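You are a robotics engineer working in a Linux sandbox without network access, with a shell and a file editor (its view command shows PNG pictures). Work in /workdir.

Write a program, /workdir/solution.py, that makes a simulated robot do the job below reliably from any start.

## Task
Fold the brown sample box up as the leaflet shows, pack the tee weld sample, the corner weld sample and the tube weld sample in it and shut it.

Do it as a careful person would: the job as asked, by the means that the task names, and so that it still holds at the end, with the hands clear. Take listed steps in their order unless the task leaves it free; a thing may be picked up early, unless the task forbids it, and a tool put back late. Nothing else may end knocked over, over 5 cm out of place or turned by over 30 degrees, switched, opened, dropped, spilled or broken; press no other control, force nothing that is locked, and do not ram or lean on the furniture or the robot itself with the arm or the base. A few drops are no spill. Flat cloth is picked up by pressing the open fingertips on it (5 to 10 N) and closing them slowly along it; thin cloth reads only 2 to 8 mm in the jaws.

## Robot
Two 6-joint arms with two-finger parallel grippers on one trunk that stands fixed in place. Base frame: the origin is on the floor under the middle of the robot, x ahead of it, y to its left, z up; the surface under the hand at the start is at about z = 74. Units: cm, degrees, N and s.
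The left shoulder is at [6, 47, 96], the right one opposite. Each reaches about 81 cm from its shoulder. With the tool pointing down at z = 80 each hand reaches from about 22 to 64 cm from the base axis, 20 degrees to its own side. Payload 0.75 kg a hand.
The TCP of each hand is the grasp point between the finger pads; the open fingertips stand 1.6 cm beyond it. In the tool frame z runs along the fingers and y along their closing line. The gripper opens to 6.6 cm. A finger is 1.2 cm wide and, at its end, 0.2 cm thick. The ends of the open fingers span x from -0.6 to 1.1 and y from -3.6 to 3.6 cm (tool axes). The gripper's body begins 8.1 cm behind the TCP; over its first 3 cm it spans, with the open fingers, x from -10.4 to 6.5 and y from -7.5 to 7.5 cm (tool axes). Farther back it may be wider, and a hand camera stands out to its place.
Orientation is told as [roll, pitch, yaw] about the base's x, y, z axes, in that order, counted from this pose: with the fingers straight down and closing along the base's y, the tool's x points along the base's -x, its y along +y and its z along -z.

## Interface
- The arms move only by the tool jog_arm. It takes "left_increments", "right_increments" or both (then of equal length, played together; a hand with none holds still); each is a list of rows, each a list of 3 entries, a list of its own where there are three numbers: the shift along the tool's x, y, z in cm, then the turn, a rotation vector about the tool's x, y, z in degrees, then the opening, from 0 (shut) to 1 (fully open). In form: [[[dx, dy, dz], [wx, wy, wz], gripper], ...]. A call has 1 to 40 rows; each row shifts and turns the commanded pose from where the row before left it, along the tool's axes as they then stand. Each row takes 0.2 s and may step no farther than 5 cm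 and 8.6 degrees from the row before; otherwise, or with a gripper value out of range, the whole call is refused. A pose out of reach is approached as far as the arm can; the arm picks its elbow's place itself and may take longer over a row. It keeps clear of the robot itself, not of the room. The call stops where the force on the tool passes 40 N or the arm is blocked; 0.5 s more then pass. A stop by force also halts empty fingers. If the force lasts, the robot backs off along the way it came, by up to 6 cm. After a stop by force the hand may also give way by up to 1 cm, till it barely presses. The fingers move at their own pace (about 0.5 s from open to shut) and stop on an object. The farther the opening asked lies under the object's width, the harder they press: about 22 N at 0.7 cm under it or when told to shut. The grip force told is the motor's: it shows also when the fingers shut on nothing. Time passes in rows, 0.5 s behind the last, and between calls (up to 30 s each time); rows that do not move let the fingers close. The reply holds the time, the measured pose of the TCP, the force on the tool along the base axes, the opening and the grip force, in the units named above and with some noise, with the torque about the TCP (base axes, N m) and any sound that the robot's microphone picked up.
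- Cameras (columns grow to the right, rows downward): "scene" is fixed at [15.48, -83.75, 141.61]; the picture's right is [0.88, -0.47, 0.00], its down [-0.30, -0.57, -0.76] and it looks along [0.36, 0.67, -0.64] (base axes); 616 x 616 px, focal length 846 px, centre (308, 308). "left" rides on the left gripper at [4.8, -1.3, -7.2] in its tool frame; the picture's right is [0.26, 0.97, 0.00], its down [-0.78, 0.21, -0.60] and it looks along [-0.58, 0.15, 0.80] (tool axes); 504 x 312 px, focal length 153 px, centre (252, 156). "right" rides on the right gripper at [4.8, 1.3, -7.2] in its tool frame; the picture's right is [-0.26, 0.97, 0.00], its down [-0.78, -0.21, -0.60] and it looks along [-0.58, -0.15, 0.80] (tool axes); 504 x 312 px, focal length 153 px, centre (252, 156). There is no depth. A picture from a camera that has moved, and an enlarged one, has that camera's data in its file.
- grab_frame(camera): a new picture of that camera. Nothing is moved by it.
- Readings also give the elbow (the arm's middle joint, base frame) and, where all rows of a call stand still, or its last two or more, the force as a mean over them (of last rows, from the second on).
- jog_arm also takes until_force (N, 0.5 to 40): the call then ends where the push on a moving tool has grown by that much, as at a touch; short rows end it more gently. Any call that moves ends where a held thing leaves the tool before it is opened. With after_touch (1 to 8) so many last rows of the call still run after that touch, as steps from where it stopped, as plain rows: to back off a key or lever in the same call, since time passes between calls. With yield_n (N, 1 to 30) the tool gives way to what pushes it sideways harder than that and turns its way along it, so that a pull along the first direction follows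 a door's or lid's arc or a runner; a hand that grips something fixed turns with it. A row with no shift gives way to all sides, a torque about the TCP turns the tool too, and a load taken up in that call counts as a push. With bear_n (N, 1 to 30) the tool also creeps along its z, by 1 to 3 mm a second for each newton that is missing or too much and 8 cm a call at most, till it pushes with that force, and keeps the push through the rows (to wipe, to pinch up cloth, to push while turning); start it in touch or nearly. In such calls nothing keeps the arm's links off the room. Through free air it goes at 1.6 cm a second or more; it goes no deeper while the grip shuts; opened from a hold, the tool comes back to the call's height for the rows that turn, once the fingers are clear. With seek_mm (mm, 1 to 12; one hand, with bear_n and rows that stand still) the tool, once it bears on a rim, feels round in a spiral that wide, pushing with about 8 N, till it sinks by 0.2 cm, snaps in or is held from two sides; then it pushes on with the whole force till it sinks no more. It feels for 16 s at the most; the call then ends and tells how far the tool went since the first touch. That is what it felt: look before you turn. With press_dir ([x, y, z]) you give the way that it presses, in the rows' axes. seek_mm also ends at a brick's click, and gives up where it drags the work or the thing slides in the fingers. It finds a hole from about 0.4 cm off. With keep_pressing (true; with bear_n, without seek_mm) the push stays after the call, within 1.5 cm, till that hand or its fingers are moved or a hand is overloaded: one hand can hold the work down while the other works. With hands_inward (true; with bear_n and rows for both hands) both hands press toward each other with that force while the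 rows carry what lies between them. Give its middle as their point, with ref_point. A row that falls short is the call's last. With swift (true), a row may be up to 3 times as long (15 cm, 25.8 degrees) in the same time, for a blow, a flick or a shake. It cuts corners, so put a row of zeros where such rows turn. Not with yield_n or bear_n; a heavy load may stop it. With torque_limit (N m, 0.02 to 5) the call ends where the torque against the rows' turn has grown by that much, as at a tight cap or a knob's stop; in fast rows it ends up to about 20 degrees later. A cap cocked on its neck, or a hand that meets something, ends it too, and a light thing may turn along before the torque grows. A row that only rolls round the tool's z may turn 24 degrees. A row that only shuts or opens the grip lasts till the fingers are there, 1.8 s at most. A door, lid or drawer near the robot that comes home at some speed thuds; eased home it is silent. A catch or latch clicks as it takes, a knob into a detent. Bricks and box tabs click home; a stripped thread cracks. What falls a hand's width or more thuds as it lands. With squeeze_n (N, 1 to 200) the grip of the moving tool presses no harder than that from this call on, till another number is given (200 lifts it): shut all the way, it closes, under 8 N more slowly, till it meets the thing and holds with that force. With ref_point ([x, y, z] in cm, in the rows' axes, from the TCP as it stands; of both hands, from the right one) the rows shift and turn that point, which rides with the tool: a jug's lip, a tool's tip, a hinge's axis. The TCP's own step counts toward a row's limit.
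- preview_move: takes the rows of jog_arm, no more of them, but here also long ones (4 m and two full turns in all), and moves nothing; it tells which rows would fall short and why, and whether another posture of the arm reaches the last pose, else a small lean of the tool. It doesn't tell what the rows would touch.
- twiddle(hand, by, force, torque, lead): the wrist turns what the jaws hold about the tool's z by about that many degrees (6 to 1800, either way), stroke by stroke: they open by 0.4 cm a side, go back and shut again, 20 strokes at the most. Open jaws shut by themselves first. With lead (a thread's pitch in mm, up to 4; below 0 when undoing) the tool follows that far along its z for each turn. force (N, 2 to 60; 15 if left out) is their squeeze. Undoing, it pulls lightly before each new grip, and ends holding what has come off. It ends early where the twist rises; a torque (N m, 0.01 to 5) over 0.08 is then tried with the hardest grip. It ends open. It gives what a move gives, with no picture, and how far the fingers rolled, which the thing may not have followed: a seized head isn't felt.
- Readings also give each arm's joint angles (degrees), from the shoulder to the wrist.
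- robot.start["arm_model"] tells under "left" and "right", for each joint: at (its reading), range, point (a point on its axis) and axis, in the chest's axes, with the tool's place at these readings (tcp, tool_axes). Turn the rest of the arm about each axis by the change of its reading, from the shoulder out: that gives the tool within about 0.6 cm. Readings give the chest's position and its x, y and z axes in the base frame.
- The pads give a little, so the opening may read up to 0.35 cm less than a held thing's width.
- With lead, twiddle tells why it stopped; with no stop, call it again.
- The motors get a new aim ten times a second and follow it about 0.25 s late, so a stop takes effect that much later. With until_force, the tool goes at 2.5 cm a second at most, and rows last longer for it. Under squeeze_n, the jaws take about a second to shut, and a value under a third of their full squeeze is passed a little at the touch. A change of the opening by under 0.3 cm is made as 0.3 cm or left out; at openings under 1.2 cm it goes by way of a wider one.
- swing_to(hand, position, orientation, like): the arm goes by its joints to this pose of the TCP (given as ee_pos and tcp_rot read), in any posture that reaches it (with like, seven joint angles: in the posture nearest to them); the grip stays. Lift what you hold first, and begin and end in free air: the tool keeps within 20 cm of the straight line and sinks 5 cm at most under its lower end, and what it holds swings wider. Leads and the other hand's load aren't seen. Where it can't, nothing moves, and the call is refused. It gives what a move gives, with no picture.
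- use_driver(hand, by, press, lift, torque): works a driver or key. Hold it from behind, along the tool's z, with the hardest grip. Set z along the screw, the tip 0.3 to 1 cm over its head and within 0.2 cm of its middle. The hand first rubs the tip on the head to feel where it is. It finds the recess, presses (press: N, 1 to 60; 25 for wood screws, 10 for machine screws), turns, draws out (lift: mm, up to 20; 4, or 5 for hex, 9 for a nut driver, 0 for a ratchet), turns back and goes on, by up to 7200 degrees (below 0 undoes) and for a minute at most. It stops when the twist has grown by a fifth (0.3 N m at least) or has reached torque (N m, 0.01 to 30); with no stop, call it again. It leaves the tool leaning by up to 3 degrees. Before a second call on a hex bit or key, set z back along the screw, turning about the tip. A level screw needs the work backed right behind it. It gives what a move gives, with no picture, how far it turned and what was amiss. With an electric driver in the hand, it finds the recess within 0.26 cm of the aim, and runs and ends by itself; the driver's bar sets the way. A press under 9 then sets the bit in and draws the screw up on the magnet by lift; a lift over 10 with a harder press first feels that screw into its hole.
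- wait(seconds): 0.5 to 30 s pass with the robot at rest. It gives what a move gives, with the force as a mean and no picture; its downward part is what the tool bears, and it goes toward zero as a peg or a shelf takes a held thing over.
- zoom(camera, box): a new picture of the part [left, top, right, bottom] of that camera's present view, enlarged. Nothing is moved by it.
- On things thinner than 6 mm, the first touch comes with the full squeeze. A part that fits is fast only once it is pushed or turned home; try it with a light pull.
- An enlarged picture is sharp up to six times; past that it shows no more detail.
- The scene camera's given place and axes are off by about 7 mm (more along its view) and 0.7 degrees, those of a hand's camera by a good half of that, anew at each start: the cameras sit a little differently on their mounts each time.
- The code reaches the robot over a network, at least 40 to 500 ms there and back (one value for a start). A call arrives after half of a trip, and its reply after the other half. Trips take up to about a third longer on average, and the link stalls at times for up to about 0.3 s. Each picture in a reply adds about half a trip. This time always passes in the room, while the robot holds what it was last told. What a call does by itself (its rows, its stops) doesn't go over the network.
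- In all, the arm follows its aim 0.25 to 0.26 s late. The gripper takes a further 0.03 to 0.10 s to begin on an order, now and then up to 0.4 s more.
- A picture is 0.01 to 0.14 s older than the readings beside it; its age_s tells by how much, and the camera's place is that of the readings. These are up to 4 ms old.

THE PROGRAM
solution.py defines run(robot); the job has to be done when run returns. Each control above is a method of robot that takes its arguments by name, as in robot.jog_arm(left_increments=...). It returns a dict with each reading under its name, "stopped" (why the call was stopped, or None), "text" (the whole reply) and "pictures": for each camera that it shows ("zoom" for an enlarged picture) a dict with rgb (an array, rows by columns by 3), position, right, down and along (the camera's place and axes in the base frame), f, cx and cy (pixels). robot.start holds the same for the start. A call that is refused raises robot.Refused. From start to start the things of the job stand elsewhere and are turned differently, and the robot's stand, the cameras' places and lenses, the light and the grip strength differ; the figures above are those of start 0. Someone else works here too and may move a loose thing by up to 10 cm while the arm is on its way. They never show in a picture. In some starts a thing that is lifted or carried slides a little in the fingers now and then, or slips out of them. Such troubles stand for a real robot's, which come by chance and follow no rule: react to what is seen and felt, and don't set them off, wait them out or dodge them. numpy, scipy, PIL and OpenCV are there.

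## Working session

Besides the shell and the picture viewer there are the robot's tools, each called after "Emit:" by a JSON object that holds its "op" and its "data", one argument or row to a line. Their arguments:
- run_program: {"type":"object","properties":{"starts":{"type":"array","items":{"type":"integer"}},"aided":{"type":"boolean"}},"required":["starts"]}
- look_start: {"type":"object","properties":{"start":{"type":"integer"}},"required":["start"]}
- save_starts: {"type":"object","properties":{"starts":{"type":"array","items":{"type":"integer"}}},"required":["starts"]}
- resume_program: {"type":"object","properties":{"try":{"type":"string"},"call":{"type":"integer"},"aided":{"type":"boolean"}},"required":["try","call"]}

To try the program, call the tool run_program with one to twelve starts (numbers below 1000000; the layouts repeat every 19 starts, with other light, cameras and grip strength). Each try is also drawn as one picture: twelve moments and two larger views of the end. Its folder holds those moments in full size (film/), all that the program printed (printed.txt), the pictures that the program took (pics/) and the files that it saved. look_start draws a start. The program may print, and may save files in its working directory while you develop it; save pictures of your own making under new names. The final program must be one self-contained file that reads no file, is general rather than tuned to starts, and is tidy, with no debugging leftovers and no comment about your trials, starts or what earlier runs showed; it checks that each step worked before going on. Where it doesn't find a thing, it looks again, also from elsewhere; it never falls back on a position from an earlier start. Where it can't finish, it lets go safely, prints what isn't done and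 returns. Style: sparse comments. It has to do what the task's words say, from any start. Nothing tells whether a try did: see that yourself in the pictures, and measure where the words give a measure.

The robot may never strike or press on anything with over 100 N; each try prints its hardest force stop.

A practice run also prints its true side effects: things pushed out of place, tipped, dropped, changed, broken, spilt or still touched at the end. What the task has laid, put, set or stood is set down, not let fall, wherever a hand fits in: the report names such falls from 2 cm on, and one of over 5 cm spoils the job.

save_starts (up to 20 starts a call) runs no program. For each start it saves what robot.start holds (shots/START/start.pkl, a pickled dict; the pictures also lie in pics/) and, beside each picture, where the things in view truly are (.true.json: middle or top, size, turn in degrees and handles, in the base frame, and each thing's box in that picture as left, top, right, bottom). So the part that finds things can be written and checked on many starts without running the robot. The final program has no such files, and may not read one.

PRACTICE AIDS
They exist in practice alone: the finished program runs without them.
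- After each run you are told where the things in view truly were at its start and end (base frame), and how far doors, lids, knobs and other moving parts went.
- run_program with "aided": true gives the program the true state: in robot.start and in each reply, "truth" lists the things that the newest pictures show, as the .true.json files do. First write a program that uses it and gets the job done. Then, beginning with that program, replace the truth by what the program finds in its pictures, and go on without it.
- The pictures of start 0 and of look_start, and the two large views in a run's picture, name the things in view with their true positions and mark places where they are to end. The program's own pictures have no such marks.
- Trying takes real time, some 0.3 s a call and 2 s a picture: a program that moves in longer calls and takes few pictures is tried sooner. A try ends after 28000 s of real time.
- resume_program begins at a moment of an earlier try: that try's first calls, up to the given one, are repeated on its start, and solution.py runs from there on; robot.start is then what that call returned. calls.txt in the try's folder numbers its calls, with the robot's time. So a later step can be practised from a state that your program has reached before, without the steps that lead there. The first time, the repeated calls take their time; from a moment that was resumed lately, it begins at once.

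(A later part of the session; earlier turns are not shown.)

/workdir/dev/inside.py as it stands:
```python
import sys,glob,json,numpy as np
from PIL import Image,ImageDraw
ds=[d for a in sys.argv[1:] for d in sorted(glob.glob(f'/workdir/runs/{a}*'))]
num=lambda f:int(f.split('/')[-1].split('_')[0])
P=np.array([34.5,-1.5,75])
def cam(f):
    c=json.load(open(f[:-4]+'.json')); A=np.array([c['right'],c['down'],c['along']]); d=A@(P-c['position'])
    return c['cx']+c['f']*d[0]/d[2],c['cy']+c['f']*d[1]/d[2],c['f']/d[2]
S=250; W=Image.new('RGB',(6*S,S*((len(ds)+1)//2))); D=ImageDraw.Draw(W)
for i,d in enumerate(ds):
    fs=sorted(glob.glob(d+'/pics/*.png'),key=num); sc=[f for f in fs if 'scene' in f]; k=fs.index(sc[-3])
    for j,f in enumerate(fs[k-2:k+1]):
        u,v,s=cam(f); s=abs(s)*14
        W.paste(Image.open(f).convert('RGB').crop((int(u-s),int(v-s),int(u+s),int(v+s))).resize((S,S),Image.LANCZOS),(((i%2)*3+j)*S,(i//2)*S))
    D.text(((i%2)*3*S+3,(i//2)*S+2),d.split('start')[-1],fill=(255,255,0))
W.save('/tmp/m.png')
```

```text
truly, at the start (base frame, cm): brown sample box middle [40.6, -12.4, 74.1], turned -102.0 degrees; tee weld sample middle [41.3, 22.4, 75.0], turned 65.0 degrees; brown sample box inside top [40.7, -12.5, 74.3], turned -102.0 degrees; corner weld sample middle [41.3, 11.2, 75.0], turned -83.0 degrees; tube weld sample middle [30.3, -27.7, 75.0], turned 121.0 degrees; brown sample box left front ear middle [35.3, 0.0, 74.1], turned to -0.0 degrees (shut 90.0, open 0.0); brown sample box left side middle [42.9, -1.6, 74.1], turned to 0.0 degrees (shut 90.0, open 0.0); brown sample box right side middle [38.2, -23.3, 74.1], turned to 0.0 degrees (shut 90.0, open 0.0); brown sample box right front ear middle [30.7, -21.7, 74.1], turned to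 -0.0 degrees (shut 90.0, open 0.0); brown sample box front wall middle [33.1, -10.9, 74.1], turned to -0.0 degrees (shut 90.0, open 0.0); brown sample box right back ear middle [45.6, -24.9, 74.1], turned to 0.0 degrees (shut 90.0, open 0.0); brown sample box wall top middle [30.9, -10.4, 74.1], turned to -0.0 degrees (shut 90.0, open 0.0); brown sample box back wall middle [48.0, -14.0, 74.1], turned to -0.0 degrees (shut 90.0, open 0.0); brown sample box inner wall middle [28.7, -9.9, 74.1], turned to 0.0 degrees (shut 90.0, open 0.0); brown sample box left back ear middle [50.2, -3.2, 74.1], turned to 0.0 degrees (shut 90.0, open 0.0); brown sample box right lid wing middle [53.1, -25.4, 74.1], turned to 0.0 degrees (shut 90.0, open 0.0)
truly, at the end (base frame, cm): brown sample box inside top [34.7, -3.2, 74.3], turned -37.0 degrees; brown sample box wall top middle [31.4, -7.5, 78.1], turned to 80.5 degrees (shut 90.0, open 0.0); brown sample box front wall middle [31.2, -7.8, 76.1], turned to 89.3 degrees (shut 90.0, open 0.0); brown sample box inner wall middle [31.6, -7.2, 76.2], turned to 98.3 degrees (shut 90.0, open 0.0); brown sample box right side middle [41.9, -8.8, 76.1], turned to 90.4 degrees (shut 90.0, open 0.0); brown sample box lid middle [35.0, -2.7, 77.8], turned to 95.7 degrees (shut 90.0, open 0.0); brown sample box left side middle [27.4, 2.2, 76.1], turned to 91.6 degrees (shut 90.0, open 0.0); brown sample box back wall middle [38.1, 1.3, 76.1], turned to 87.0 degrees (shut 90.0, open 0.0)
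truly, parts that move: brown sample box left front ear turns from 90 (shut) to 0 (open) degrees: -0 at the start, -74.8 to 146.7 on the way, 89.5 at the end; brown sample box left side turns from 90 (shut) to 0 (open) degrees: 0 at the start, -0.2 to 159.6 on the way, 91.6 at the end; brown sample box right side turns from 90 (shut) to 0 (open) degrees: 0 at the start, 0 to 158.1 on the way, 90.4 at the end; brown sample box right front ear turns from 90 (shut) to 0 (open) degrees: -0 at the start, -69.9 to 164.5 on the way, 89.5 at the end; brown sample box front wall turns from 90 (shut) to 0 (open) degrees: -0 at the start, -0.2 to 91.1 on the way, 89.3 at the end; brown sample box right back ear turns from 90 (shut) to 0 (open) degrees: 0 at the start, -69.8 to 172 on the way, 99.9 at the end; brown sample box wall top turns from 90 (shut) to 0 (open) degrees: -0 at the start, -0 to 98 on the way, 80.5 at the end; brown sample box back wall turns from 90 (shut) to 0 (open) degrees: -0 at the start, -1.5 to 91.1 on the way, 87 at the end
Trouble in trying to fold a side up: a hand was stopped: stopped in row 5 (left hand): the force on the tool passed its limit at 40 N (the readings are from after the stop); the commanded pose is now the measured one.

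start 2011: the program ran to its end; ended at 813 s after 482 calls; force stops 0; side effects: none; picture: runs/115_start2011/film.png
truly, at the start (base frame, cm): brown sample box middle [34.3, 2.6, 74.1], turned -97.0 degrees; tee weld sample middle [59.3, 14.1, 75.0], turned 152.0 degrees; brown sample box inside top [34.4, 2.6, 74.3], turned -97.0 degrees; corner weld sample middle [28.6, 19.8, 75.0], turned -7.0 degrees; tube weld sample middle [36.2, -28.5, 75.0], turned 78.0 degrees; brown sample box left side middle [35.5, 13.6, 74.1], turned to 0.0 degrees (shut 90.0, open 0.0); brown sample box left front ear middle [27.8, 14.5, 74.1], turned to -0.0 degrees (shut 90.0, open 0.0); brown sample box left back ear middle [43.0, 12.7, 74.1], turned to 0.0 degrees (shut 90.0, open 0.0); brown sample box right side middle [33.0, -8.4, 74.1], turned to 0.0 degrees (shut 90.0, open 0.0); brown sample box right front ear middle [25.3, -7.5, 74.1], turned to -0.0 degrees (shut 90.0, open 0.0); brown sample box left lid wing middle [50.3, 10.9, 74.1], turned to 0.0 degrees (shut 90.0, open 0.0); brown sample box right back ear middle [40.5, -9.3, 74.1], turned to 0.0 degrees (shut 90.0, open 0.0); brown sample box front wall middle [26.7, 3.5, 74.1], turned to -0.0 degrees (shut 90.0, open 0.0); brown sample box back wall middle [41.8, 1.7, 74.1], turned to -0.0 degrees (shut 90.0, open 0.0); brown sample box wall top middle [24.4, 3.7, 74.1], turned to -0.0 degrees (shut 90.0, open 0.0); brown sample box inner wall middle [22.2, 4.0, 74.1], turned to -0.0 degrees (shut 90.0, open 0.0)
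truly, at the end (base frame, cm): brown sample box inside top [35.7, -1.3, 74.3], turned -41.0 degrees; brown sample box wall top middle [32.1, -5.5, 78.1], turned to 80.3 degrees (shut 90.0, open 0.0); brown sample box left side middle [28.7, 4.5, 76.1], turned to 91.1 degrees (shut 90.0, open 0.0); brown sample box front wall middle [31.9, -5.8, 76.1], turned to 89.3 degrees (shut 90.0, open 0.0); brown sample box inner wall middle [32.3, -5.2, 76.3], turned to 98.5 degrees (shut 90.0, open 0.0); brown sample box right side middle [42.5, -7.5, 76.1], turned to 89.8 degrees (shut 90.0, open 0.0); brown sample box back wall middle [39.4, 2.9, 76.1], turned to 87.0 degrees (shut 90.0, open 0.0); brown sample box lid middle [36.1, -0.9, 77.8], turned to 96.0 degrees (shut 90.0, open 0.0)
truly, parts that move: brown sample box left side turns from 90 (shut) to 0 (open) degrees: 0 at the start, 0 to 158.2 on the way, 91.1 at the end; brown sample box left front ear turns from 90 (shut) to 0 (open) degrees: -0 at the start, -70.2 to 166.4 on the way, 89.5 at the end; brown sample box left back ear turns from 90 (shut) to 0 (open) degrees: 0 at the start, -70.1 to 172 on the way, 93.4 at the end; brown sample box right side turns from 90 (shut) to 0 (open) degrees: 0 at the start, -0.1 to 149.1 on the way, 89.8 at the end; brown sample box right front ear turns from 90 (shut) to 0 (open) degrees: -0 at the start, -37.8 to 167.3 on the way, 89.5 at the end; brown sample box left lid wing turns from 90 (shut) to 0 (open) degrees: 0 at the start, 0 to 172 on the way, 97.5 at the end; brown sample box right back ear turns from 90 (shut) to 0 (open) degrees: 0 at the start, -37.8 to 172 on the way, 93.6 at the end; brown sample box front wall turns from 90 (shut) to 0 (open) degrees: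 -0 at the start, -0.2 to 91.6 on the way, 89.3 at the end
Trouble in trying to put the tee sample aside: the tee sample is not in the jaws.

start 2012: the program ran to its end; ended at 770 s after 476 calls; force stops 2, the hardest at 40 N; side effects: none; picture: runs/115_start2012/film.png
truly, at the start (base frame, cm): brown sample box middle [41.0, 4.3, 74.1], turned -63.0 degrees; tee weld sample middle [35.3, 31.4, 75.0], turned -142.0 degrees; brown sample box inside top [41.2, 4.4, 74.3], turned -63.0 degrees; corner weld sample middle [29.1, 25.3, 75.0], turned -23.0 degrees; tube weld sample middle [61.0, -7.0, 75.0], turned 22.0 degrees; brown sample box right front ear middle [39.2, -9.1, 74.1], turned to -0.0 degrees (shut 90.0, open 0.0); brown sample box wall top middle [32.2, -0.2, 74.1], turned to -0.0 degrees (shut 90.0, open 0.0); brown sample box inner wall middle [30.2, -1.2, 74.1], turned to 0.0 degrees (shut 90.0, open 0.0); brown sample box front wall middle [34.2, 0.9, 74.1], turned to -0.0 degrees (shut 90.0, open 0.0); brown sample box right side middle [46.1, -5.6, 74.1], turned to 0.0 degrees (shut 90.0, open 0.0); sample box leaflet middle [57.4, 48.3, 87.3], turned -51.0 degrees; brown sample box right back ear middle [52.8, -2.1, 74.1], turned to 0.0 degrees (shut 90.0, open 0.0); brown sample box left front ear middle [29.1, 10.7, 74.1], turned to -0.0 degrees (shut 90.0, open 0.0); brown sample box back wall middle [47.8, 7.8, 74.1], turned to -0.0 degrees (shut 90.0, open 0.0); brown sample box left side middle [36.0, 14.2, 74.1], turned to 0.0 degrees (shut 90.0, open 0.0); brown sample box right lid wing middle [59.0, 2.2, 74.1], turned to 0.0 degrees (shut 90.0, open 0.0)
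truly, at the end (base frame, cm): brown sample box inside top [32.9, 0.5, 74.3], turned -37.0 degrees; brown sample box wall top middle [29.5, -3.9, 78.1], turned to 80.3 degrees (shut 90.0, open 0.0); brown sample box front wall middle [29.3, -4.1, 76.1], turned to 89.3 degrees (shut 90.0, open 0.0); brown sample box left side middle [25.5, 5.9, 76.1], turned to 91.7 degrees (shut 90.0, open 0.0); brown sample box inner wall middle [29.7, -3.6, 76.3], turned to 98.5 degrees (shut 90.0, open 0.0); brown sample box lid flap middle [30.0, -3.2, 75.9], turned to 83.0 degrees (shut 90.0, open 0.0); brown sample box right side middle [40.0, -5.1, 76.1], turned to 90.2 degrees (shut 90.0, open 0.0); brown sample box back wall middle [36.2, 5.0, 76.1], turned to 87.1 degrees (shut 90.0, open 0.0); sample box leaflet middle [57.4, 48.3, 87.3], turned -51.0 degrees; brown sample box lid middle [33.2, 1.0, 77.7], turned to 96.4 degrees (shut 90.0, open 0.0)
truly, parts that move: brown sample box right front ear turns from 90 (shut) to 0 (open) degrees: -0 at the start, -62.6 to 165.9 on the way, 89.5 at the end; brown sample box wall top turns from 90 (shut) to 0 (open) degrees: -0 at the start, -0.1 to 98.5 on the way, 80.3 at the end; brown sample box inner wall turns from 90 (shut) to 0 (open) degrees: 0 at the start, 0 to 110.4 on the way, 98.5 at the end; brown sample box front wall turns from 90 (shut) to 0 (open) degrees: -0 at the start, -0 to 91.2 on the way, 89.3 at the end; brown sample box right side turns from 90 (shut) to 0 (open) degrees: 0 at the start, -0.1 to 154.6 on the way, 90.2 at the end; brown sample box right back ear turns from 90 (shut) to 0 (open) degrees: 0 at the start, -62.6 to 172 on the way, 94.5 at the end; brown sample box left front ear turns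 from 90 (shut) to 0 (open) degrees: -0 at the start, -75.3 to 165.6 on the way, 89.5 at the end; brown sample box back wall turns from 90 (shut) to 0 (open) degrees: -0 at the start, -1 to 90.9 on the way, 87.1 at the end
Trouble in trying to fold a side up: a hand was stopped: stopped in row 3 (right hand): the force on the tool passed its limit at 40 N (the readings are from after the stop); the commanded pose is now the measured one.
Trouble in trying to shut the lid: a hand was stopped: stopped in row 4 (left hand): the force on the tool passed its limit at 40 N (the readings are from after the stop); the commanded pose is now the measured one.
```

```bash
cd /workdir && python3 dev/inside.py 115_ && sed -n 1,175p src/f_fold.py; grep -iv -E "grab_frame$|jog_arm$" runs/115_start20{04,09,10,12}/calls.txt | head -20
```

```text
# ---------------------------------------------------------------- the tray

SIDES = (1, -1)
FLIPS = (1, -1)
TILTS = (0, 10, -10, 20, -20)
EARS = [(name, s) for s in (-1, 1) for name in ('back ear', 'front ear')]
WALLS = {name: 88 for name in [('side', 1), ('side', -1), *EARS]}
TRAY = {name: 90 for name in ('front', 'top', 'inner', ('side', 1), ('side', -1), ('front ear', 1), ('front ear', -1))}
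FRONT_STANCES = [{'front': f, 'top': t, 'inner': i} for f, t, i in product(range(35, 96, 12), range(0, 91, 15), range(0, 91, 15))]
STANCES = [{'base': 0, 'back': a} for a in range(0, 72, 8)] + [{'base': a, 'back': 0} for a in range(24, 72, 8)]
TILT_STEPS = vec(0, 14, 32, 62, 92)
DRAG_SPOTS = {'base': list(product((-6, 0, 6), (-3, 3))), 'lid': list(product((-6, 0, 6), (12, 17))), 'front': list(product((-6, 0, 6), [-7.6])),
              ('side', -1): [(-11, 0)], ('side', 1): [(11, 0)]}


def resistance(width, angle, radius):
    """The force, at this radius, that bends a fresh crease of this width to the angle."""
    return 0.0165 * width * min(angle, 9 + 0.4 * angle) / radius


class Plane:
    """The upright plane across a crease: u runs outward from the crease, z up."""

    def __init__(self, origin, outward, flip, tilt):
        self.origin, self.outward, self.out, self.flip, self.tilt = vec(*origin, 0), outward, bearing(outward), flip, tilt
        self.floor = 0.11 + 0.5 * abs(sin(tilt))

    def __repr__(self): return 'Plane%s' % ((self.origin[0], self.flip, self.tilt),)  # debug
    def vector(self, u, z):
        return self.out * u + UP * z

    def finger(self, u, z, lean=8, gap=SPAN, push=(0, 0), outer=True):
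        """The waypoint that puts the outer (or inner) fingertip at (u, z), the jaws closing in this plane."""
        R = tool(self.outward + 90 * self.flip, lean, self.outward) @ ry(self.tilt * self.flip)
        p = self.origin + self.vector(u, z) + self.vector(-cos(lean), sin(lean)) * gap / 2 * (1 if outer else -1)
        return p, R, gap / SPAN, self.vector(*push)

    def outer(self, box, arm):
        """Where the outer fingertip is, as (u, z)."""
        p, R = arm.pose()
        tips = box.local([p + R[:, 1] * arm.gap / 2, p - R[:, 1] * arm.gap / 2]) - self.origin
        return vec(*max((tip @ self.out, tip[2]) for tip in tips))

    def under_edge(self, reach, steps):
        """The outer finger leads a panel's edge up: per step the angle, how far the tip reaches below the edge, and the push."""
        return [self.finger(reach + 0.5, z) for z in (5, self.floor)] + [
            self.finger(reach * cos(a) + 0.15 * sin(a) - 0.14 * below, self.floor + reach * sin(a) - below, push=(-force, 0)) for a, below, force in steps]

    def on_face(self, radius, angle, force=0):
        c, s = cos(angle), sin(angle)
        return self.finger(radius * c - 0.15 * s, self.floor + radius * s + 0.15 * c, push=(-force * s, force * c))


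def plane_ways(way, origins, outward, tilts=TILTS, check=slice(None, None, 2), dislike=0.04):
    planes = [Plane(origin, outward, flip, tilt) for origin, flip, tilt in product(origins, FLIPS, tilts)]
    return Ways(way, lambda plane: abs(plane.tilt) * dislike, planes, check=check)


class Folder(Surveyor):
    def pick_edge(self, hand, plane, reach, angle, force):
        """Lifts a flat panel by friction on its cut edge, so that it stays off the table when let go. Gives the table's height."""
        arm, start = self.rig[hand], reach + 0.4
        self.go(**{hand: plane.finger(start + 0.3, 1.3)}, free=True)
        for depth in (0.5, 0.9):
            self.go(**{hand: plane.finger(start + 0.3, plane.floor - depth)}, step=0.5)
            table = plane.outer(self.box, arm)[1]
            if table > plane.floor - depth + 0.25:
                break
        depth = np.clip(arm.fk(arm.q + arm.give(arm.q, 5 * UP))[0][2] - arm.fk(arm.q)[0][2], 0.3, 0.65)
        self.go(**{hand: plane.finger(start - 0.6, table - depth, 8, SPAN - 1.2, (-force - 1, 0))}, rest=2)
        note('table', table, depth, 'edge', plane.outer(self.box, arm))
        self.go(**{hand: plane.finger(start - 0.65, table + 0.6, 8, SPAN - 1.2, (-force - 1, 0))}, step=0.11, gently=True)
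        way = [plane.finger(start - 0.6 - reach * (1 - cos(a)) - a / 150, table + reach * sin(a), 8, SPAN - 1.2, (-force * cos(a), 0))
               for a in np.linspace(14, angle, 6)]
        self.go(**{hand: way}, step=reach / 20, gently=True)
        peek(self, 'lifted')
        self.go(**{hand: [plane.finger(reach * cos(0.7 * angle) + 0.3, reach * sin(0.8 * angle)), plane.finger(reach + 0.6, 1.5)]}, step=0.8)
        return table

    def side_way(self, plane):
        steps = ((7, 0.5, 2), (14, 0.7, 3), (22, 0.85, 3), (32, 1, 3), (45, 1.2, 2.8), (60, 1.2, 2.2), (75, 1.1, 2))
        return plane.under_edge(HEIGHT, steps) + [plane.on_face(2.9, a, force) for a, force in ((90, 2), (105, 2), (120, 2), (135, 2.5), (150, 4))]

    def side_plan(self, s):
        return (plane_ways(self.side_way, [(s * SIDE_X, 0)], 90 - 90 * s, TILTS[:3], slice(1, None, 3), 0.15),
                tip_holds([(-3 * s, 0), (-6 * s, 0)], 90 + 90 * s))

    def fold_side(self, s):
        """Folds a side well past upright and holds it there a while, so that it springs back to upright."""
        hand, plane = self.set_up(*self.side_plan(s))
        name, way, peak, table = ('side', s), self.side_way(plane), 150, 0
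        if self.box.angles[name] < 10:
            self.doubts = [any_angle(name, 0, 40)]
            table = self.pick_edge(hand, plane, HEIGHT, 42, min(5.6 + 1.5 * self.whim, 7))
            self.relook({name: 14})
            if self.box.angles[name] < 8:
                return
        self.doubts = [[{name: a, ('front ear', s): -20 * (a > 70), ('back ear', s): -20 * (a > 70)} for a in range(0, 121, 8)]]
        holder, hold = self.holding
        self.go(**{hand: way[1], holder: (vec(*self.tip(holder)[:2], hold[-1][0][2]),)}, step=0.6)
        self.go(**{hand: way[2:]}, step=0.5)
        for force in (6, 8, 10, 12, 14, 14, 14):
            u, z = plane.outer(self.box, self.rig[hand])
            angle = np.degrees(np.arctan2(z - table - HALF_CARD, u)) % 360
            if angle > peak - 2:
                break
            self.go(**{hand: plane.on_face(2.9, peak, force)}, rest=3)
        peek(self, 'peak', angle, force)
        self.go(**{hand: plane.on_face(2.9, peak, 3)})
        self.rig.wait(15)
        self.creased.add(name)
        self.go(**{hand: [plane.on_face(3, a) for a in (130, 110, 90)] + [plane.finger(2, z) for z in (3.5, 7)]})
        self.relook(self.doubts[0][11])

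    def ear_way(self, name, flip, tilt):
        """The jaws take the corner between side and ear, turn with it and squeeze it flat. They rise, to keep the ear off the card."""
        way, radius, s, t = [], 2.7, name[1], PANELS[name].away[1]
        for a in (min(self.box.angles[name], -32) - 30, -25, 0, 25, 50, 75, 100, 120, 138, 152, 172 if t > 0 else 162):
            along, face = vec(-s * sin(a), t * cos(a), 0), vec(s * cos(a), t * sin(a), 0)
            on_ear = radius * along + np.interp(a, (0, 90, 172), (0.6, 0.5, 0.15)) * face
            on_side = vec(s * np.interp(a, (0, 60, 120, 172), (1.8, 1.3, 0.5, 0.15)), -t * radius, 0)
            across = on_ear - on_side
            towards = np.degrees(np.arctan2(-across[0] * s * t, across[1] * s * t))
            push = -face * resistance(3.4, max(a, 0), radius) * (a < 110)
            way.append((vec(s * SIDE_X, t * EAR_Y, np.interp(a, (-25, 75), (1.1, 2.3))) + (on_ear + on_side) / 2, tool(towards + 90 - 90 * flip, tilt, towards),
                        min(1, length(across) / SPAN), push))
        return [(way[0][0] + UP * 4, *way[0][1:])] + way

    def ear_plan(self, name):
        s = name[1]
        return (Ways(partial(self.ear_way, name), lambda flip, tilt: (15 - tilt) / 20, FLIPS, (15, 8, 0), check=slice(1, None, 2)),
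                tip_holds([(-6 * s, 0), (-6 * s, -9), (-6 * s, 12)], 90 + 90 * s))

    def fold_ear(self, name):
        hand, *kind = self.set_up(*self.ear_plan(name))
        way = self.ear_way(name, *kind)
        self.doubts = [any_angle(name, -32, 112)]
        self.go(**{hand: way[1]}, free=True)
        self.go(**{hand: way[2:] + [(None, None, 0)] * (name[0] == 'back ear')}, step=0.6, rest=2)
        peek(self, 'flat', self.rig[hand].gap, self.tip(hand) - way[-1][0])
        folded = self.rig[hand].gap > 0.4 and length(self.tip(hand) - way[-1][0]) < 2
        back = [(p, R, grip, NO_PUSH) for p, R, grip, _ in way[-3:-8:-1]]
        self.go(**{hand: back + [(back[-1][0] + UP * 4,)]}, step=1.2)
        self.relook({name: 96 if folded else 0})
        if not folded:
            self.box = self.box.bent({name: min(self.box.angles[name], 30)})

    def right_way(self, s, facing, lean, towards):
        R = tool(facing, lean, 90 - 90 * s + towards)
        return [(vec(s * (SIDE_X + u), 0, z), R, 0, vec(-s * force, 0, 0)) for u, z, force in ((3, 6, 0), (3, 3, 0), (0, 3, 1), (2.5, 3, 0), (2.5, 7, 0))]

    def right_plan(self):
        return *(Ways(partial(self.right_way, s), lambda facing, lean, towards: (lean == 15) * 0.3 - abs(sin(facing)) * 0.3,
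                      range(0, 360, 45), (15, 30), (-45, 0, 45), check=slice(1, 3)) for s in SIDES), True

    def right_sides(self):
        """Pushes both sides upright at once, so that their edges stop the front wall."""
        plan = self.right_plan()
        hand, *kinds = self.agree(*plan)
        ways = {h: ways.way(*kind) for h, ways, kind in zip((hand, OTHER[hand]), plan, kinds)}
        self.let_go()
        self.hover(**{h: way[0] for h, way in ways.items()})
        self.doubts = [any_angle('front', 32, 96)]
        self.relook()
        self.go(**{h: way[1] for h, way in ways.items()}, free=True)
        self.go(**{h: way[2:] for h, way in ways.items()}, step=0.6)
        self.doubts = [any_angle(('side', s), 70, 102) for s in SIDES]
        self.relook()

    def tilt_way(self, name, s, flip, lean):
        """The jaws hold a side and rear the base up about the crease of the front or back wall. Should they slip, the ear stops them."""
        t, crease = PANELS[name].away[1], PANELS[name].pivot
        p, R = vec(s * SIDE_X, 4.2 * t, 2.1), tool(90 * flip, lean, -90 * t)
        way = [(crease + A @ (p - crease), A @ R, 0, vec(0, t * along, -down))
               for A, along, down in zip(rx(-t * TILT_STEPS), (0, 0, 2, 1.5, 0), (0, 0, 7, 7, 2))]
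runs/115_start2004/calls.txt:173 315.4 s wait
runs/115_start2004/calls.txt:182 329.7 s swing_to
runs/115_start2004/calls.txt:183 330.8 s swing_to
runs/115_start2004/calls.txt:260 466.5 s wait
runs/115_start2004/calls.txt:391 688.7 s wait
runs/115_start2004/calls.txt:452 803.9 s wait
runs/115_start2004/calls.txt:486 873.1 s wait
runs/115_start2004/calls.txt:526 954.0 s wait
runs/115_start2004/calls.txt:701 1274.4 s wait
runs/115_start2009/calls.txt:173 307.6 s wait
runs/115_start2009/calls.txt:219 400.8 s wait
runs/115_start2009/calls.txt:295 557.8 s wait
runs/115_start2009/calls.txt:346 666.7 s wait
runs/115_start2009/calls.txt:542 1038.8 s wait
runs/115_start2010/calls.txt:159 270.9 s wait
runs/115_start2010/calls.txt:200 348.1 s wait
runs/115_start2010/calls.txt:277 484.7 s wait
runs/115_start2010/calls.txt:339 596.7 s wait
runs/115_start2010/calls.txt:514 905.4 s wait
runs/115_start2012/calls.txt:99 164.7 s wait
```

View /tmp/m.png

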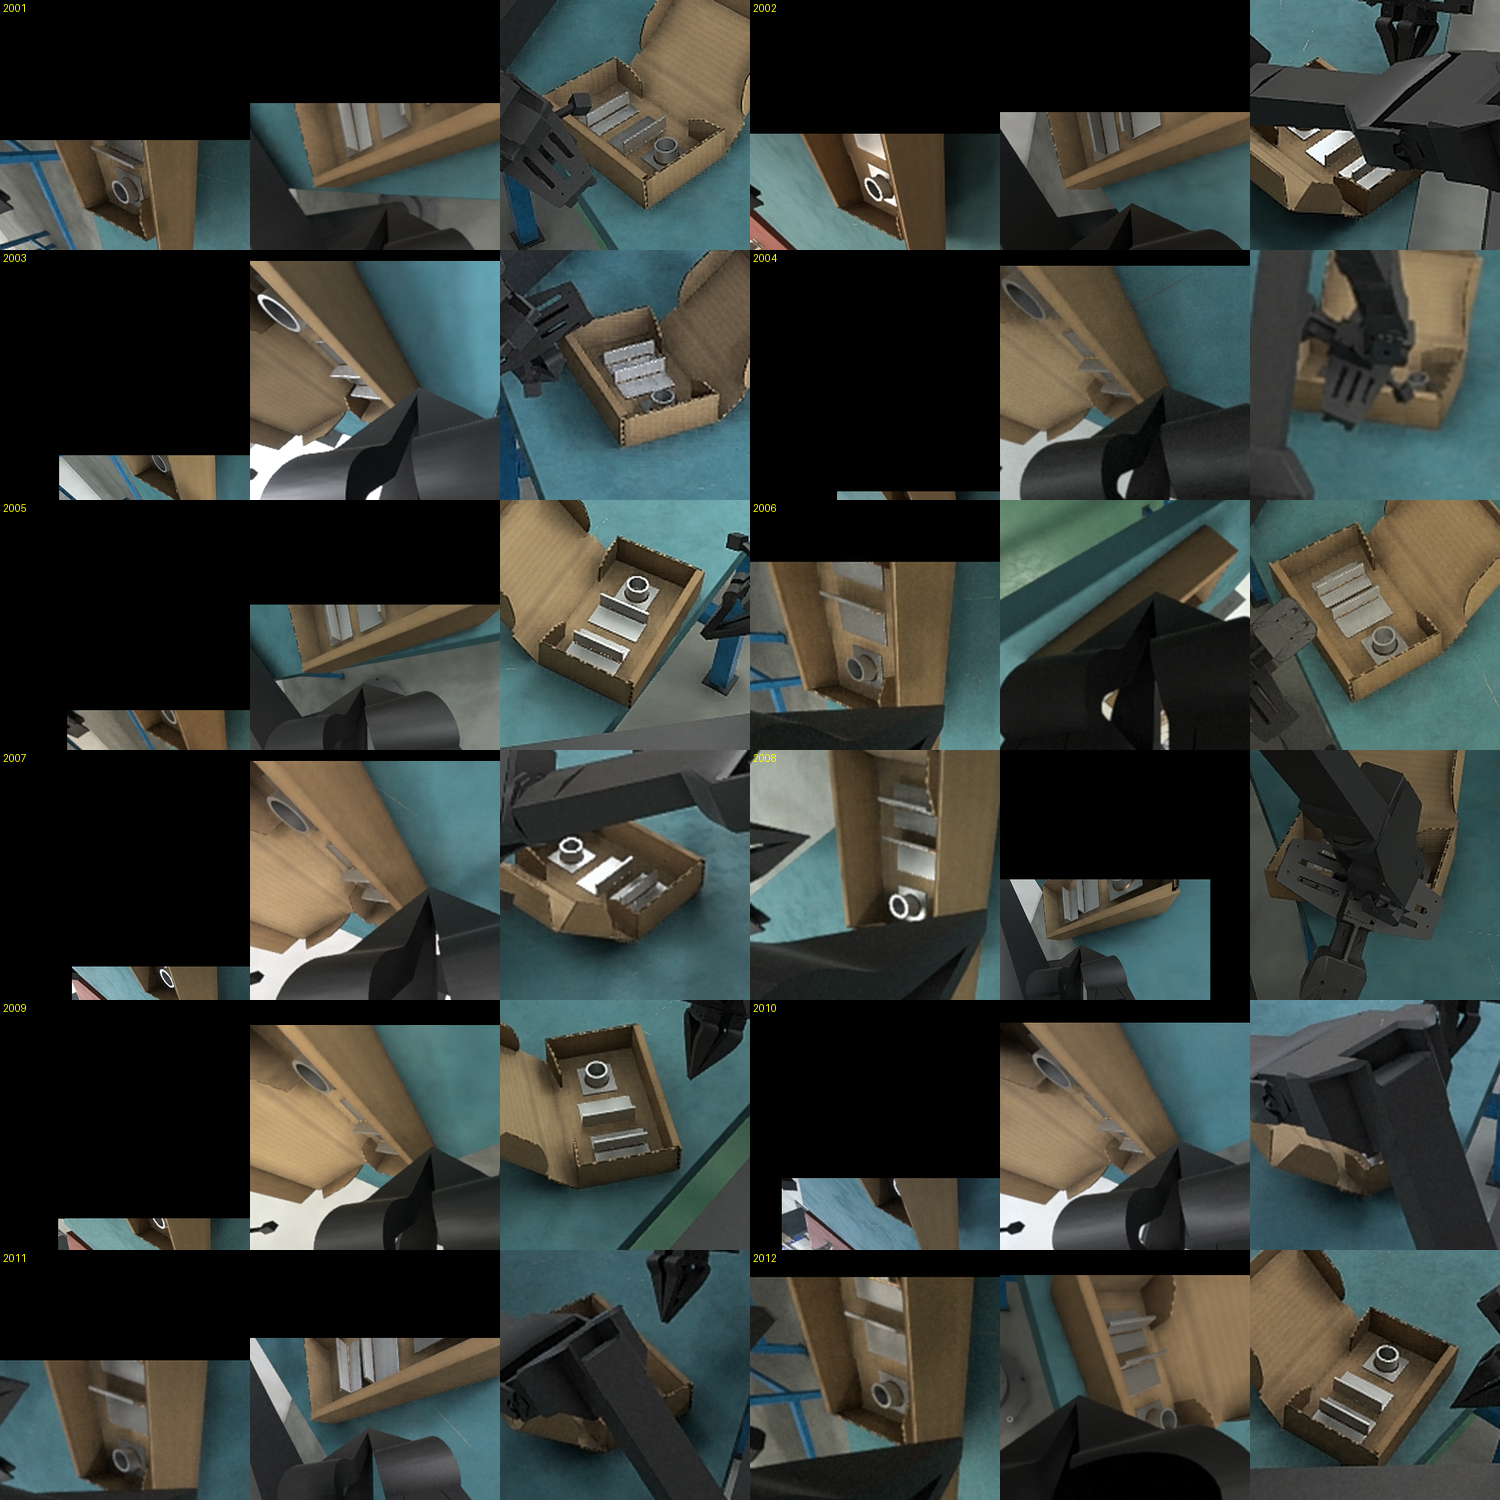

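```bash
cd /workdir && s() { awk -v a=$2 -v b=$3 '$1>=a && $1<=b {d=$2-p; printf "%s:%s%.1f ", $1, substr($4,1,1), d} {p=$2}' runs/115_start$1/calls.txt; echo; echo; }; s 2012 60 175; s 2010 120 225; s 2009 135 235; s 2004 140 275; s 2012 425 480; sed -n 120,205p src/g_lid.py
```

```text
60:g0.1 61:j2.0 62:g0.0 63:j2.3 64:g0.2 65:j1.5 66:g0.1 67:j2.7 68:g0.1 69:j2.1 70:g0.1 71:j2.7 72:g0.1 73:g1.4 74:g0.2 75:j3.1 76:g0.1 77:g0.1 78:g0.2 79:j1.4 80:j2.2 81:j1.2 82:j1.5 83:j0.8 84:j1.6 85:j3.0 86:j4.2 87:j1.6 88:g0.1 89:g0.2 90:g0.1 91:j1.6 92:j5.7 93:j1.4 94:j1.4 95:j1.4 96:j1.4 97:j1.4 98:j1.4 99:w15.6 100:j2.2 101:g0.1 102:g0.2 103:g0.1 104:j2.9 105:j2.7 106:g0.1 107:g0.1 108:g0.2 109:j1.4 110:j2.2 111:j1.2 112:j1.4 113:j1.6 114:j3.1 115:j4.6 116:j1.4 117:g0.1 118:g0.1 119:g0.2 120:j1.6 121:j5.6 122:j1.1 123:j2.4 124:j2.4 125:j2.9 126:g0.1 127:g0.2 128:g0.1 129:j3.0 130:g0.1 131:g0.1 132:g0.2 133:j1.7 134:j1.6 135:j2.2 136:j0.8 137:j0.8 138:j0.8 139:j2.6 140:g0.1 141:g0.2 142:g0.1 143:j2.0 144:g0.1 145:g0.1 146:g0.2 147:j1.4 148:j2.2 149:j2.4 150:j5.6 151:j1.5 152:j1.4 153:j1.1 154:w15.6 155:j2.2 156:g0.1 157:g0.1 158:g0.2 159:j2.9 160:j3.1 161:g0.1 162:g0.2 163:g0.2 164:j1.4 165:j2.4 166:j1.2 167:j5.8 168:j3.6 169:g0.1 170:g0.2 171:g0.2 172:j1.5 173:g0.1 174:g0.2 175:g0.1 

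120:j2.8 121:g0.2 122:g1.4 123:g0.3 124:j3.5 125:g0.2 126:g0.3 127:g0.3 128:j1.5 129:j2.3 130:j1.3 131:j1.5 132:j2.3 133:j3.1 134:j4.4 135:j1.5 136:g0.3 137:g0.3 138:g0.3 139:j1.3 140:g0.2 141:g0.3 142:g0.3 143:j1.5 144:j1.5 145:j2.2 146:j3.2 147:j4.3 148:j1.5 149:g0.2 150:g0.4 151:g0.2 152:j1.6 153:j5.7 154:j1.6 155:j1.5 156:j1.5 157:j1.5 158:j1.5 159:w15.7 160:j2.3 161:g0.2 162:g0.3 163:g0.3 164:j3.1 165:j3.4 166:g0.2 167:g0.3 168:g0.3 169:j1.6 170:j2.3 171:j1.4 172:j1.5 173:j1.5 174:j2.5 175:j2.6 176:j2.5 177:g0.2 178:g0.3 179:g0.4 180:j3.3 181:g0.2 182:g0.4 183:g0.2 184:j1.6 185:j2.3 186:j1.3 187:j1.5 188:j1.7 189:j3.3 190:j4.6 191:j1.5 192:g0.2 193:g0.4 194:g0.3 195:j1.5 196:j5.8 197:j1.5 198:j1.5 199:j1.2 200:w15.7 201:j2.3 202:g0.2 203:g0.4 204:g0.3 205:j3.0 206:j2.8 207:g0.2 208:g0.3 209:g0.3 210:j1.6 211:j2.3 212:j1.4 213:j5.5 214:j3.7 215:g0.2 216:g0.4 217:g0.3 218:j3.1 219:j1.7 220:g0.2 221:g0.3 222:g0.4 223:j1.5 224:j2.4 225:j1.3 

135:g0.3 136:j2.3 137:g0.3 138:j2.3 139:g0.4 140:j3.0 141:g0.3 142:j3.3 143:g0.3 144:j2.7 145:g0.3 146:j2.3 147:g0.4 148:j2.9 149:g0.3 150:g1.7 151:g0.5 152:j3.5 153:g0.4 154:g0.5 155:g0.5 156:j1.8 157:j2.5 158:j1.6 159:j1.6 160:j1.9 161:j3.3 162:j4.5 163:j1.7 164:g0.3 165:g0.6 166:g0.6 167:j1.8 168:j6.0 169:j1.7 170:j1.7 171:j1.7 172:j1.5 173:w15.8 174:j2.5 175:g0.3 176:g0.6 177:g0.5 178:j3.4 179:j2.7 180:g0.3 181:g0.6 182:g0.6 183:j1.8 184:j2.5 185:j1.5 186:j1.7 187:j1.9 188:j3.2 189:j4.5 190:j1.6 191:g0.4 192:g0.5 193:g0.5 194:j5.7 195:g0.3 196:g0.6 197:g0.5 198:j1.8 199:j1.7 200:j1.8 201:j1.8 202:j2.7 203:j2.5 204:j2.7 205:g0.3 206:g0.6 207:g0.5 208:j3.6 209:g0.4 210:g0.4 211:g0.6 212:j1.8 213:j2.4 214:j2.7 215:j5.9 216:j1.6 217:j1.7 218:j1.2 219:w15.8 220:j2.5 221:g0.4 222:g0.5 223:g0.5 224:j5.3 225:j3.0 226:g0.3 227:g0.5 228:g0.6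 229:j3.6 230:j2.4 231:j1.5 232:j10.5 233:j3.8 234:g0.4 235:g0.6 

140:g0.3 141:j3.8 142:g0.4 143:j5.1 144:g0.3 145:g1.7 146:g0.4 147:j4.1 148:g0.3 149:g0.5 150:g0.4 151:j1.6 152:j2.4 153:j1.4 154:j1.7 155:j1.0 156:j1.8 157:j3.5 158:j4.4 159:j1.6 160:g0.2 161:g0.5 162:g0.4 163:j1.7 164:j5.8 165:j1.6 166:j1.6 167:j1.7 168:j1.5 169:j1.6 170:j1.7 171:j1.6 172:j1.7 173:w15.7 174:j2.5 175:g0.3 176:g0.4 177:g0.5 178:j1.6 179:j1.6 180:j2.6 181:j3.8 182:s1.0 183:s1.1 184:g0.4 185:g0.5 186:g0.4 187:j2.8 188:g0.3 189:g0.5 190:g0.5 191:j3.5 192:j1.8 193:j2.1 194:j2.7 195:g0.2 196:g0.5 197:g0.4 198:j4.9 199:g0.4 200:g0.4 201:g0.4 202:j1.6 203:j2.5 204:j1.4 205:j1.7 206:j1.8 207:j3.6 208:j4.8 209:j1.6 210:g0.4 211:g0.3 212:g0.5 213:j1.4 214:g0.3 215:g0.5 216:g0.4 217:j1.6 218:j1.6 219:j1.8 220:j3.2 221:j4.4 222:j1.6 223:g0.3 224:g0.4 225:g0.5 226:j1.9 227:j5.8 228:j1.6 229:j1.4 230:j2.6 231:j2.4 232:j3.4 233:g0.3 234:g0.5 235:g0.5 236:j3.0 237:g0.3 238:g0.4 239:g0.5 240:j3.6 241:j1.8 242:j2.1 243:j1.1 244:j1.0 245:j2.8 246:g0.3 247:g0.4 248:g0.5 249:j2.5 250:g0.4 251:g0.4 252:g0.4 253:j1.8 254:j2.5 255:j2.6 256:j5.8 257:j1.6 258:j1.6 259:j1.2 260:w15.8 261:j2.4 262:g0.3 263:g0.4 264:g0.4 265:j5.3 266:j2.5 267:g0.3 268:g0.4 269:g0.5 270:j1.7 271:j2.4 272:j1.5 273:j5.6 274:j3.8 275:g0.4 

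425:j5.8 426:g0.1 427:j2.1 428:g0.1 429:j2.9 430:j1.4 431:j1.2 432:j5.2 433:j1.5 434:j1.0 435:j2.4 436:j0.8 437:g0.1 438:g0.9 439:g0.1 440:g0.2 441:j9.1 442:g0.1 443:j1.6 444:g0.0 445:j4.0 446:j1.4 447:j1.2 448:j5.0 449:j1.4 450:j1.0 451:j2.5 452:j1.3 453:g0.1 454:j5.6 455:g0.1 456:g0.2 457:g0.2 458:j1.9 459:j8.7 460:j3.0 461:j1.2 462:j2.9 463:g0.1 464:g0.2 465:g0.1 466:j5.4 467:j3.7 468:j2.2 469:j1.3 470:j2.2 471:j2.4 472:j2.5 473:g0.1 474:g0.2 475:g0.1 476:j1.8 

        R = tool(facing, lean, towards)
        way = [BACK_CREASE + rx(-a) @ (vec(x, 1.5, 0.4 + lowest(R)) - BACK_CREASE) for a in np.linspace(self.box.angles['base'] + 15, 0, 4)]
        return [(p, R, 0, NO_PUSH) for p in (way[0] + vec(0, 2, 6), *way, way[-1] + UP * 8)]

    def lower(self):
        """Tips the tray back onto its base."""
        hand, *kind = self.set_up(Ways(self.lower_way, lambda x, facing, lean, towards: lean / 30 + abs(x) / 20 + abs(sin(facing)) * 0.3,
                                       (0, -4, 4), range(0, 360, 45), (10, 20), (45, 90, 135), check=slice(0, None, 2)))
        self.doubts = [STANCES]
        self.go(**{hand: self.lower_way(*kind)[1:]}, step=1)
        self.relook({'base': 0, 'back': self.box.angles['base']})
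        if self.box.angles['base'] > 10:
            raise Trouble('the tray stays reared up')
        self.box = self.box.bent({'base': 0})

    def on_lid(self, lid, lean, facing, tilt, push):
        R = tool(facing, lean, 90) @ ry(tilt)
        p = outside('lid', 4.9, back=90, lid=lid)[0] + UP * 0.5 * abs(sin(tilt))
        return p + vec(0, cos(lean), -sin(lean)) * STRADDLE / 2, R, STRADDLE / SPAN, vec(*push)

    def shut_way(self, facing, tilt):
        """One finger draws the lid's top corner over with its slanted side, bearing down on it; the other ends up behind the back wall."""
        def corner(back, lid, lean, beyond, clear=0.):
            p = outside('lid', FLAP_Y - TOP_Y + HALF_CARD, back=back, lid=lid)[0]
            return (p - vec(0, sin(lean), cos(lean)) * beyond + vec(0, cos(lean), -sin(lean)) * (0.3 + 0.28 * beyond + clear + STRADDLE / 2),
                    tool(facing, lean, 90) @ ry(tilt), STRADDLE / SPAN, NO_PUSH)

        back, lid = self.box.angles['back'], self.box.angles['lid']
        return [corner(back, lid, 20, -4, 2), corner(back, lid, 20, 1.5, 2), corner(60, lid + 3, 16, 1.5), corner(80, lid + 6, 4, 1.7),
                corner(91, 12, -8, 2.5), corner(91, 24, -15, 4), corner(91, 35, -17, 5.2),
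                *[self.on_lid(lid, lean, facing, tilt, (0, 0, -2.5)) for lid, lean in ((45, -8), (53, 8), (58, 20), (61, 32))]]

    def tuck_way(self, lid, facing, lean, towards, aside):
        """The side of the shut fingers pushes the flap in by its edge, goes down with it and slides aside, so that the edge slips off."""
        R, way, rest = tool(facing, lean, towards), [], self.box.angles['flap']
        for flap, force in ((rest, 0), ((2 * rest + 115) / 3, 2), ((rest + 230) / 3, 3.5), (115, 4.5)):
            p = outside('flap', FLAP_END - FLAP_Y, back=89, lid=lid, flap=flap)[0] + R[:, 2] + vec(0, -0.45, 0)
            way.append((vec(*p[:2], max(p[2], 4.7)), R, 0, vec(0, force, 0)))
        way += [(vec(x * aside, y, z), R, 0, vec(along * aside, 4.5 * (y > -4), 0))
                for x, y, z, along in ((0, -3.9, 4.7, 0), (1.5, -3.9, 4.9, 4), (2.5, -5.4, 5.6, 0), (2.5, -9, 7, 0))]
        return [(way[0][0] + vec(0, -y, z), R, 0, NO_PUSH) for y, z in ((4, 1), (1.2, 0))] + way

    def shut_plan(self):
        return (Ways(partial(self.tuck_way, 62), lambda facing, lean, towards, aside: abs(towards + 90) / 100 + 0.3 * abs(sin(facing)) + lean / 40,
                     range(0, 360, 45), (20, 30, 40), range(-130, -49, 20), SIDES, check=[0, 2, 4, 6, 7, 9]),
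                Ways(self.shut_way, lambda facing, tilt: abs(tilt) / 40, *SHUT_KINDS), True)

    def stop_plan(self, kinds=SHUT_KINDS):
        return Ways(self.shut_way, lambda facing, tilt: 0, *kinds), STOPS, True

    def shut(self):
        """One hand draws the lid over and presses it down; the other first keeps the box from sliding, then tucks the flap in."""
        other, tuck_kind, kind = self.agree(*self.shut_plan())
        hand = OTHER[other]
        stop = stop_way(*self.agree(*self.stop_plan(zip(kind)), [hand])[2])
        self.hover(**{hand: self.shut_way(*kind)[0], other: stop[0]})
        if self.relook() > 2:
            raise Trouble('the box has moved')
        way, self.doubts = self.shut_way(*kind), [LID_STANCES]
        self.go(**{other: stop[1]}, step=0.8)
        self.go(**{hand: way[1:] + [(None, None, None, (0, -2, -2.5))]}, step=0.7, spin=4)
        peek(self, 'drawn')
        self.go(**{other: stop[0]})
        self.box = self.box.bent({'back': 91, 'lid': 62})
        self.hover(**{other: self.tuck_way(62, *tuck_kind)[0]})
        rest = self.box.angles['flap']
        moved = self.relook()
        self.box, self.doubts = self.box.bent({'flap': rest}), [LID_STANCES, any_angle('flap', 20, 110)]
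        snap(self, (0, 0, 5), 13, 'ready')
        if moved > 3 or not 132 < self.box.angles['back'] + self.box.angles['lid'] < 166:
            raise Trouble('the lid does not stand ready for the flap to go in')
        tuck = self.tuck_way(self.box.angles['back'] + self.box.angles['lid'] - 89, *tuck_kind)
        self.go(**{other: tuck[1:6]}, step=0.5, rest=1)
        snap(self, (0, 0, 5), 13, 'pushed', self.tip(other) - tuck[5][0])
        self.go(**{hand: [self.on_lid(80, 32, *kind, (0, -3, -force)) for force in (8, 13, 18)], other: tuck[6]}, step=0.3, rest=3)
        snap(self, (0, 0, 5), 13, 'in', self.tip(other) - tuck[6][0], self.tip(hand) - self.on_lid(80, 32, *kind, NO_PUSH)[0])
        self.go(**{other: tuck[7]}, step=0.3, rest=2)
        snap(self, (0, 0, 5), 13, 'slid', self.tip(other) - tuck[7][0], self.tip(hand) - self.on_lid(80, 32, *kind, NO_PUSH)[0])
        self.go(**{other: tuck[8:]}, step=0.7)
        self.go(**{hand: self.on_lid(91, 32, *kind, (0, 0, -5))}, step=0.3, rest=3)
        snap(self, (0, 0, 5), 13, 'down')
        self.go(**{hand: [(None, None, None, NO_PUSH), (way[-1][0] + vec(0, 1, 12),)]})
        self.rig.wait(5)
        self.relook({'back': 88, 'lid': 94, 'flap': 84})
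```

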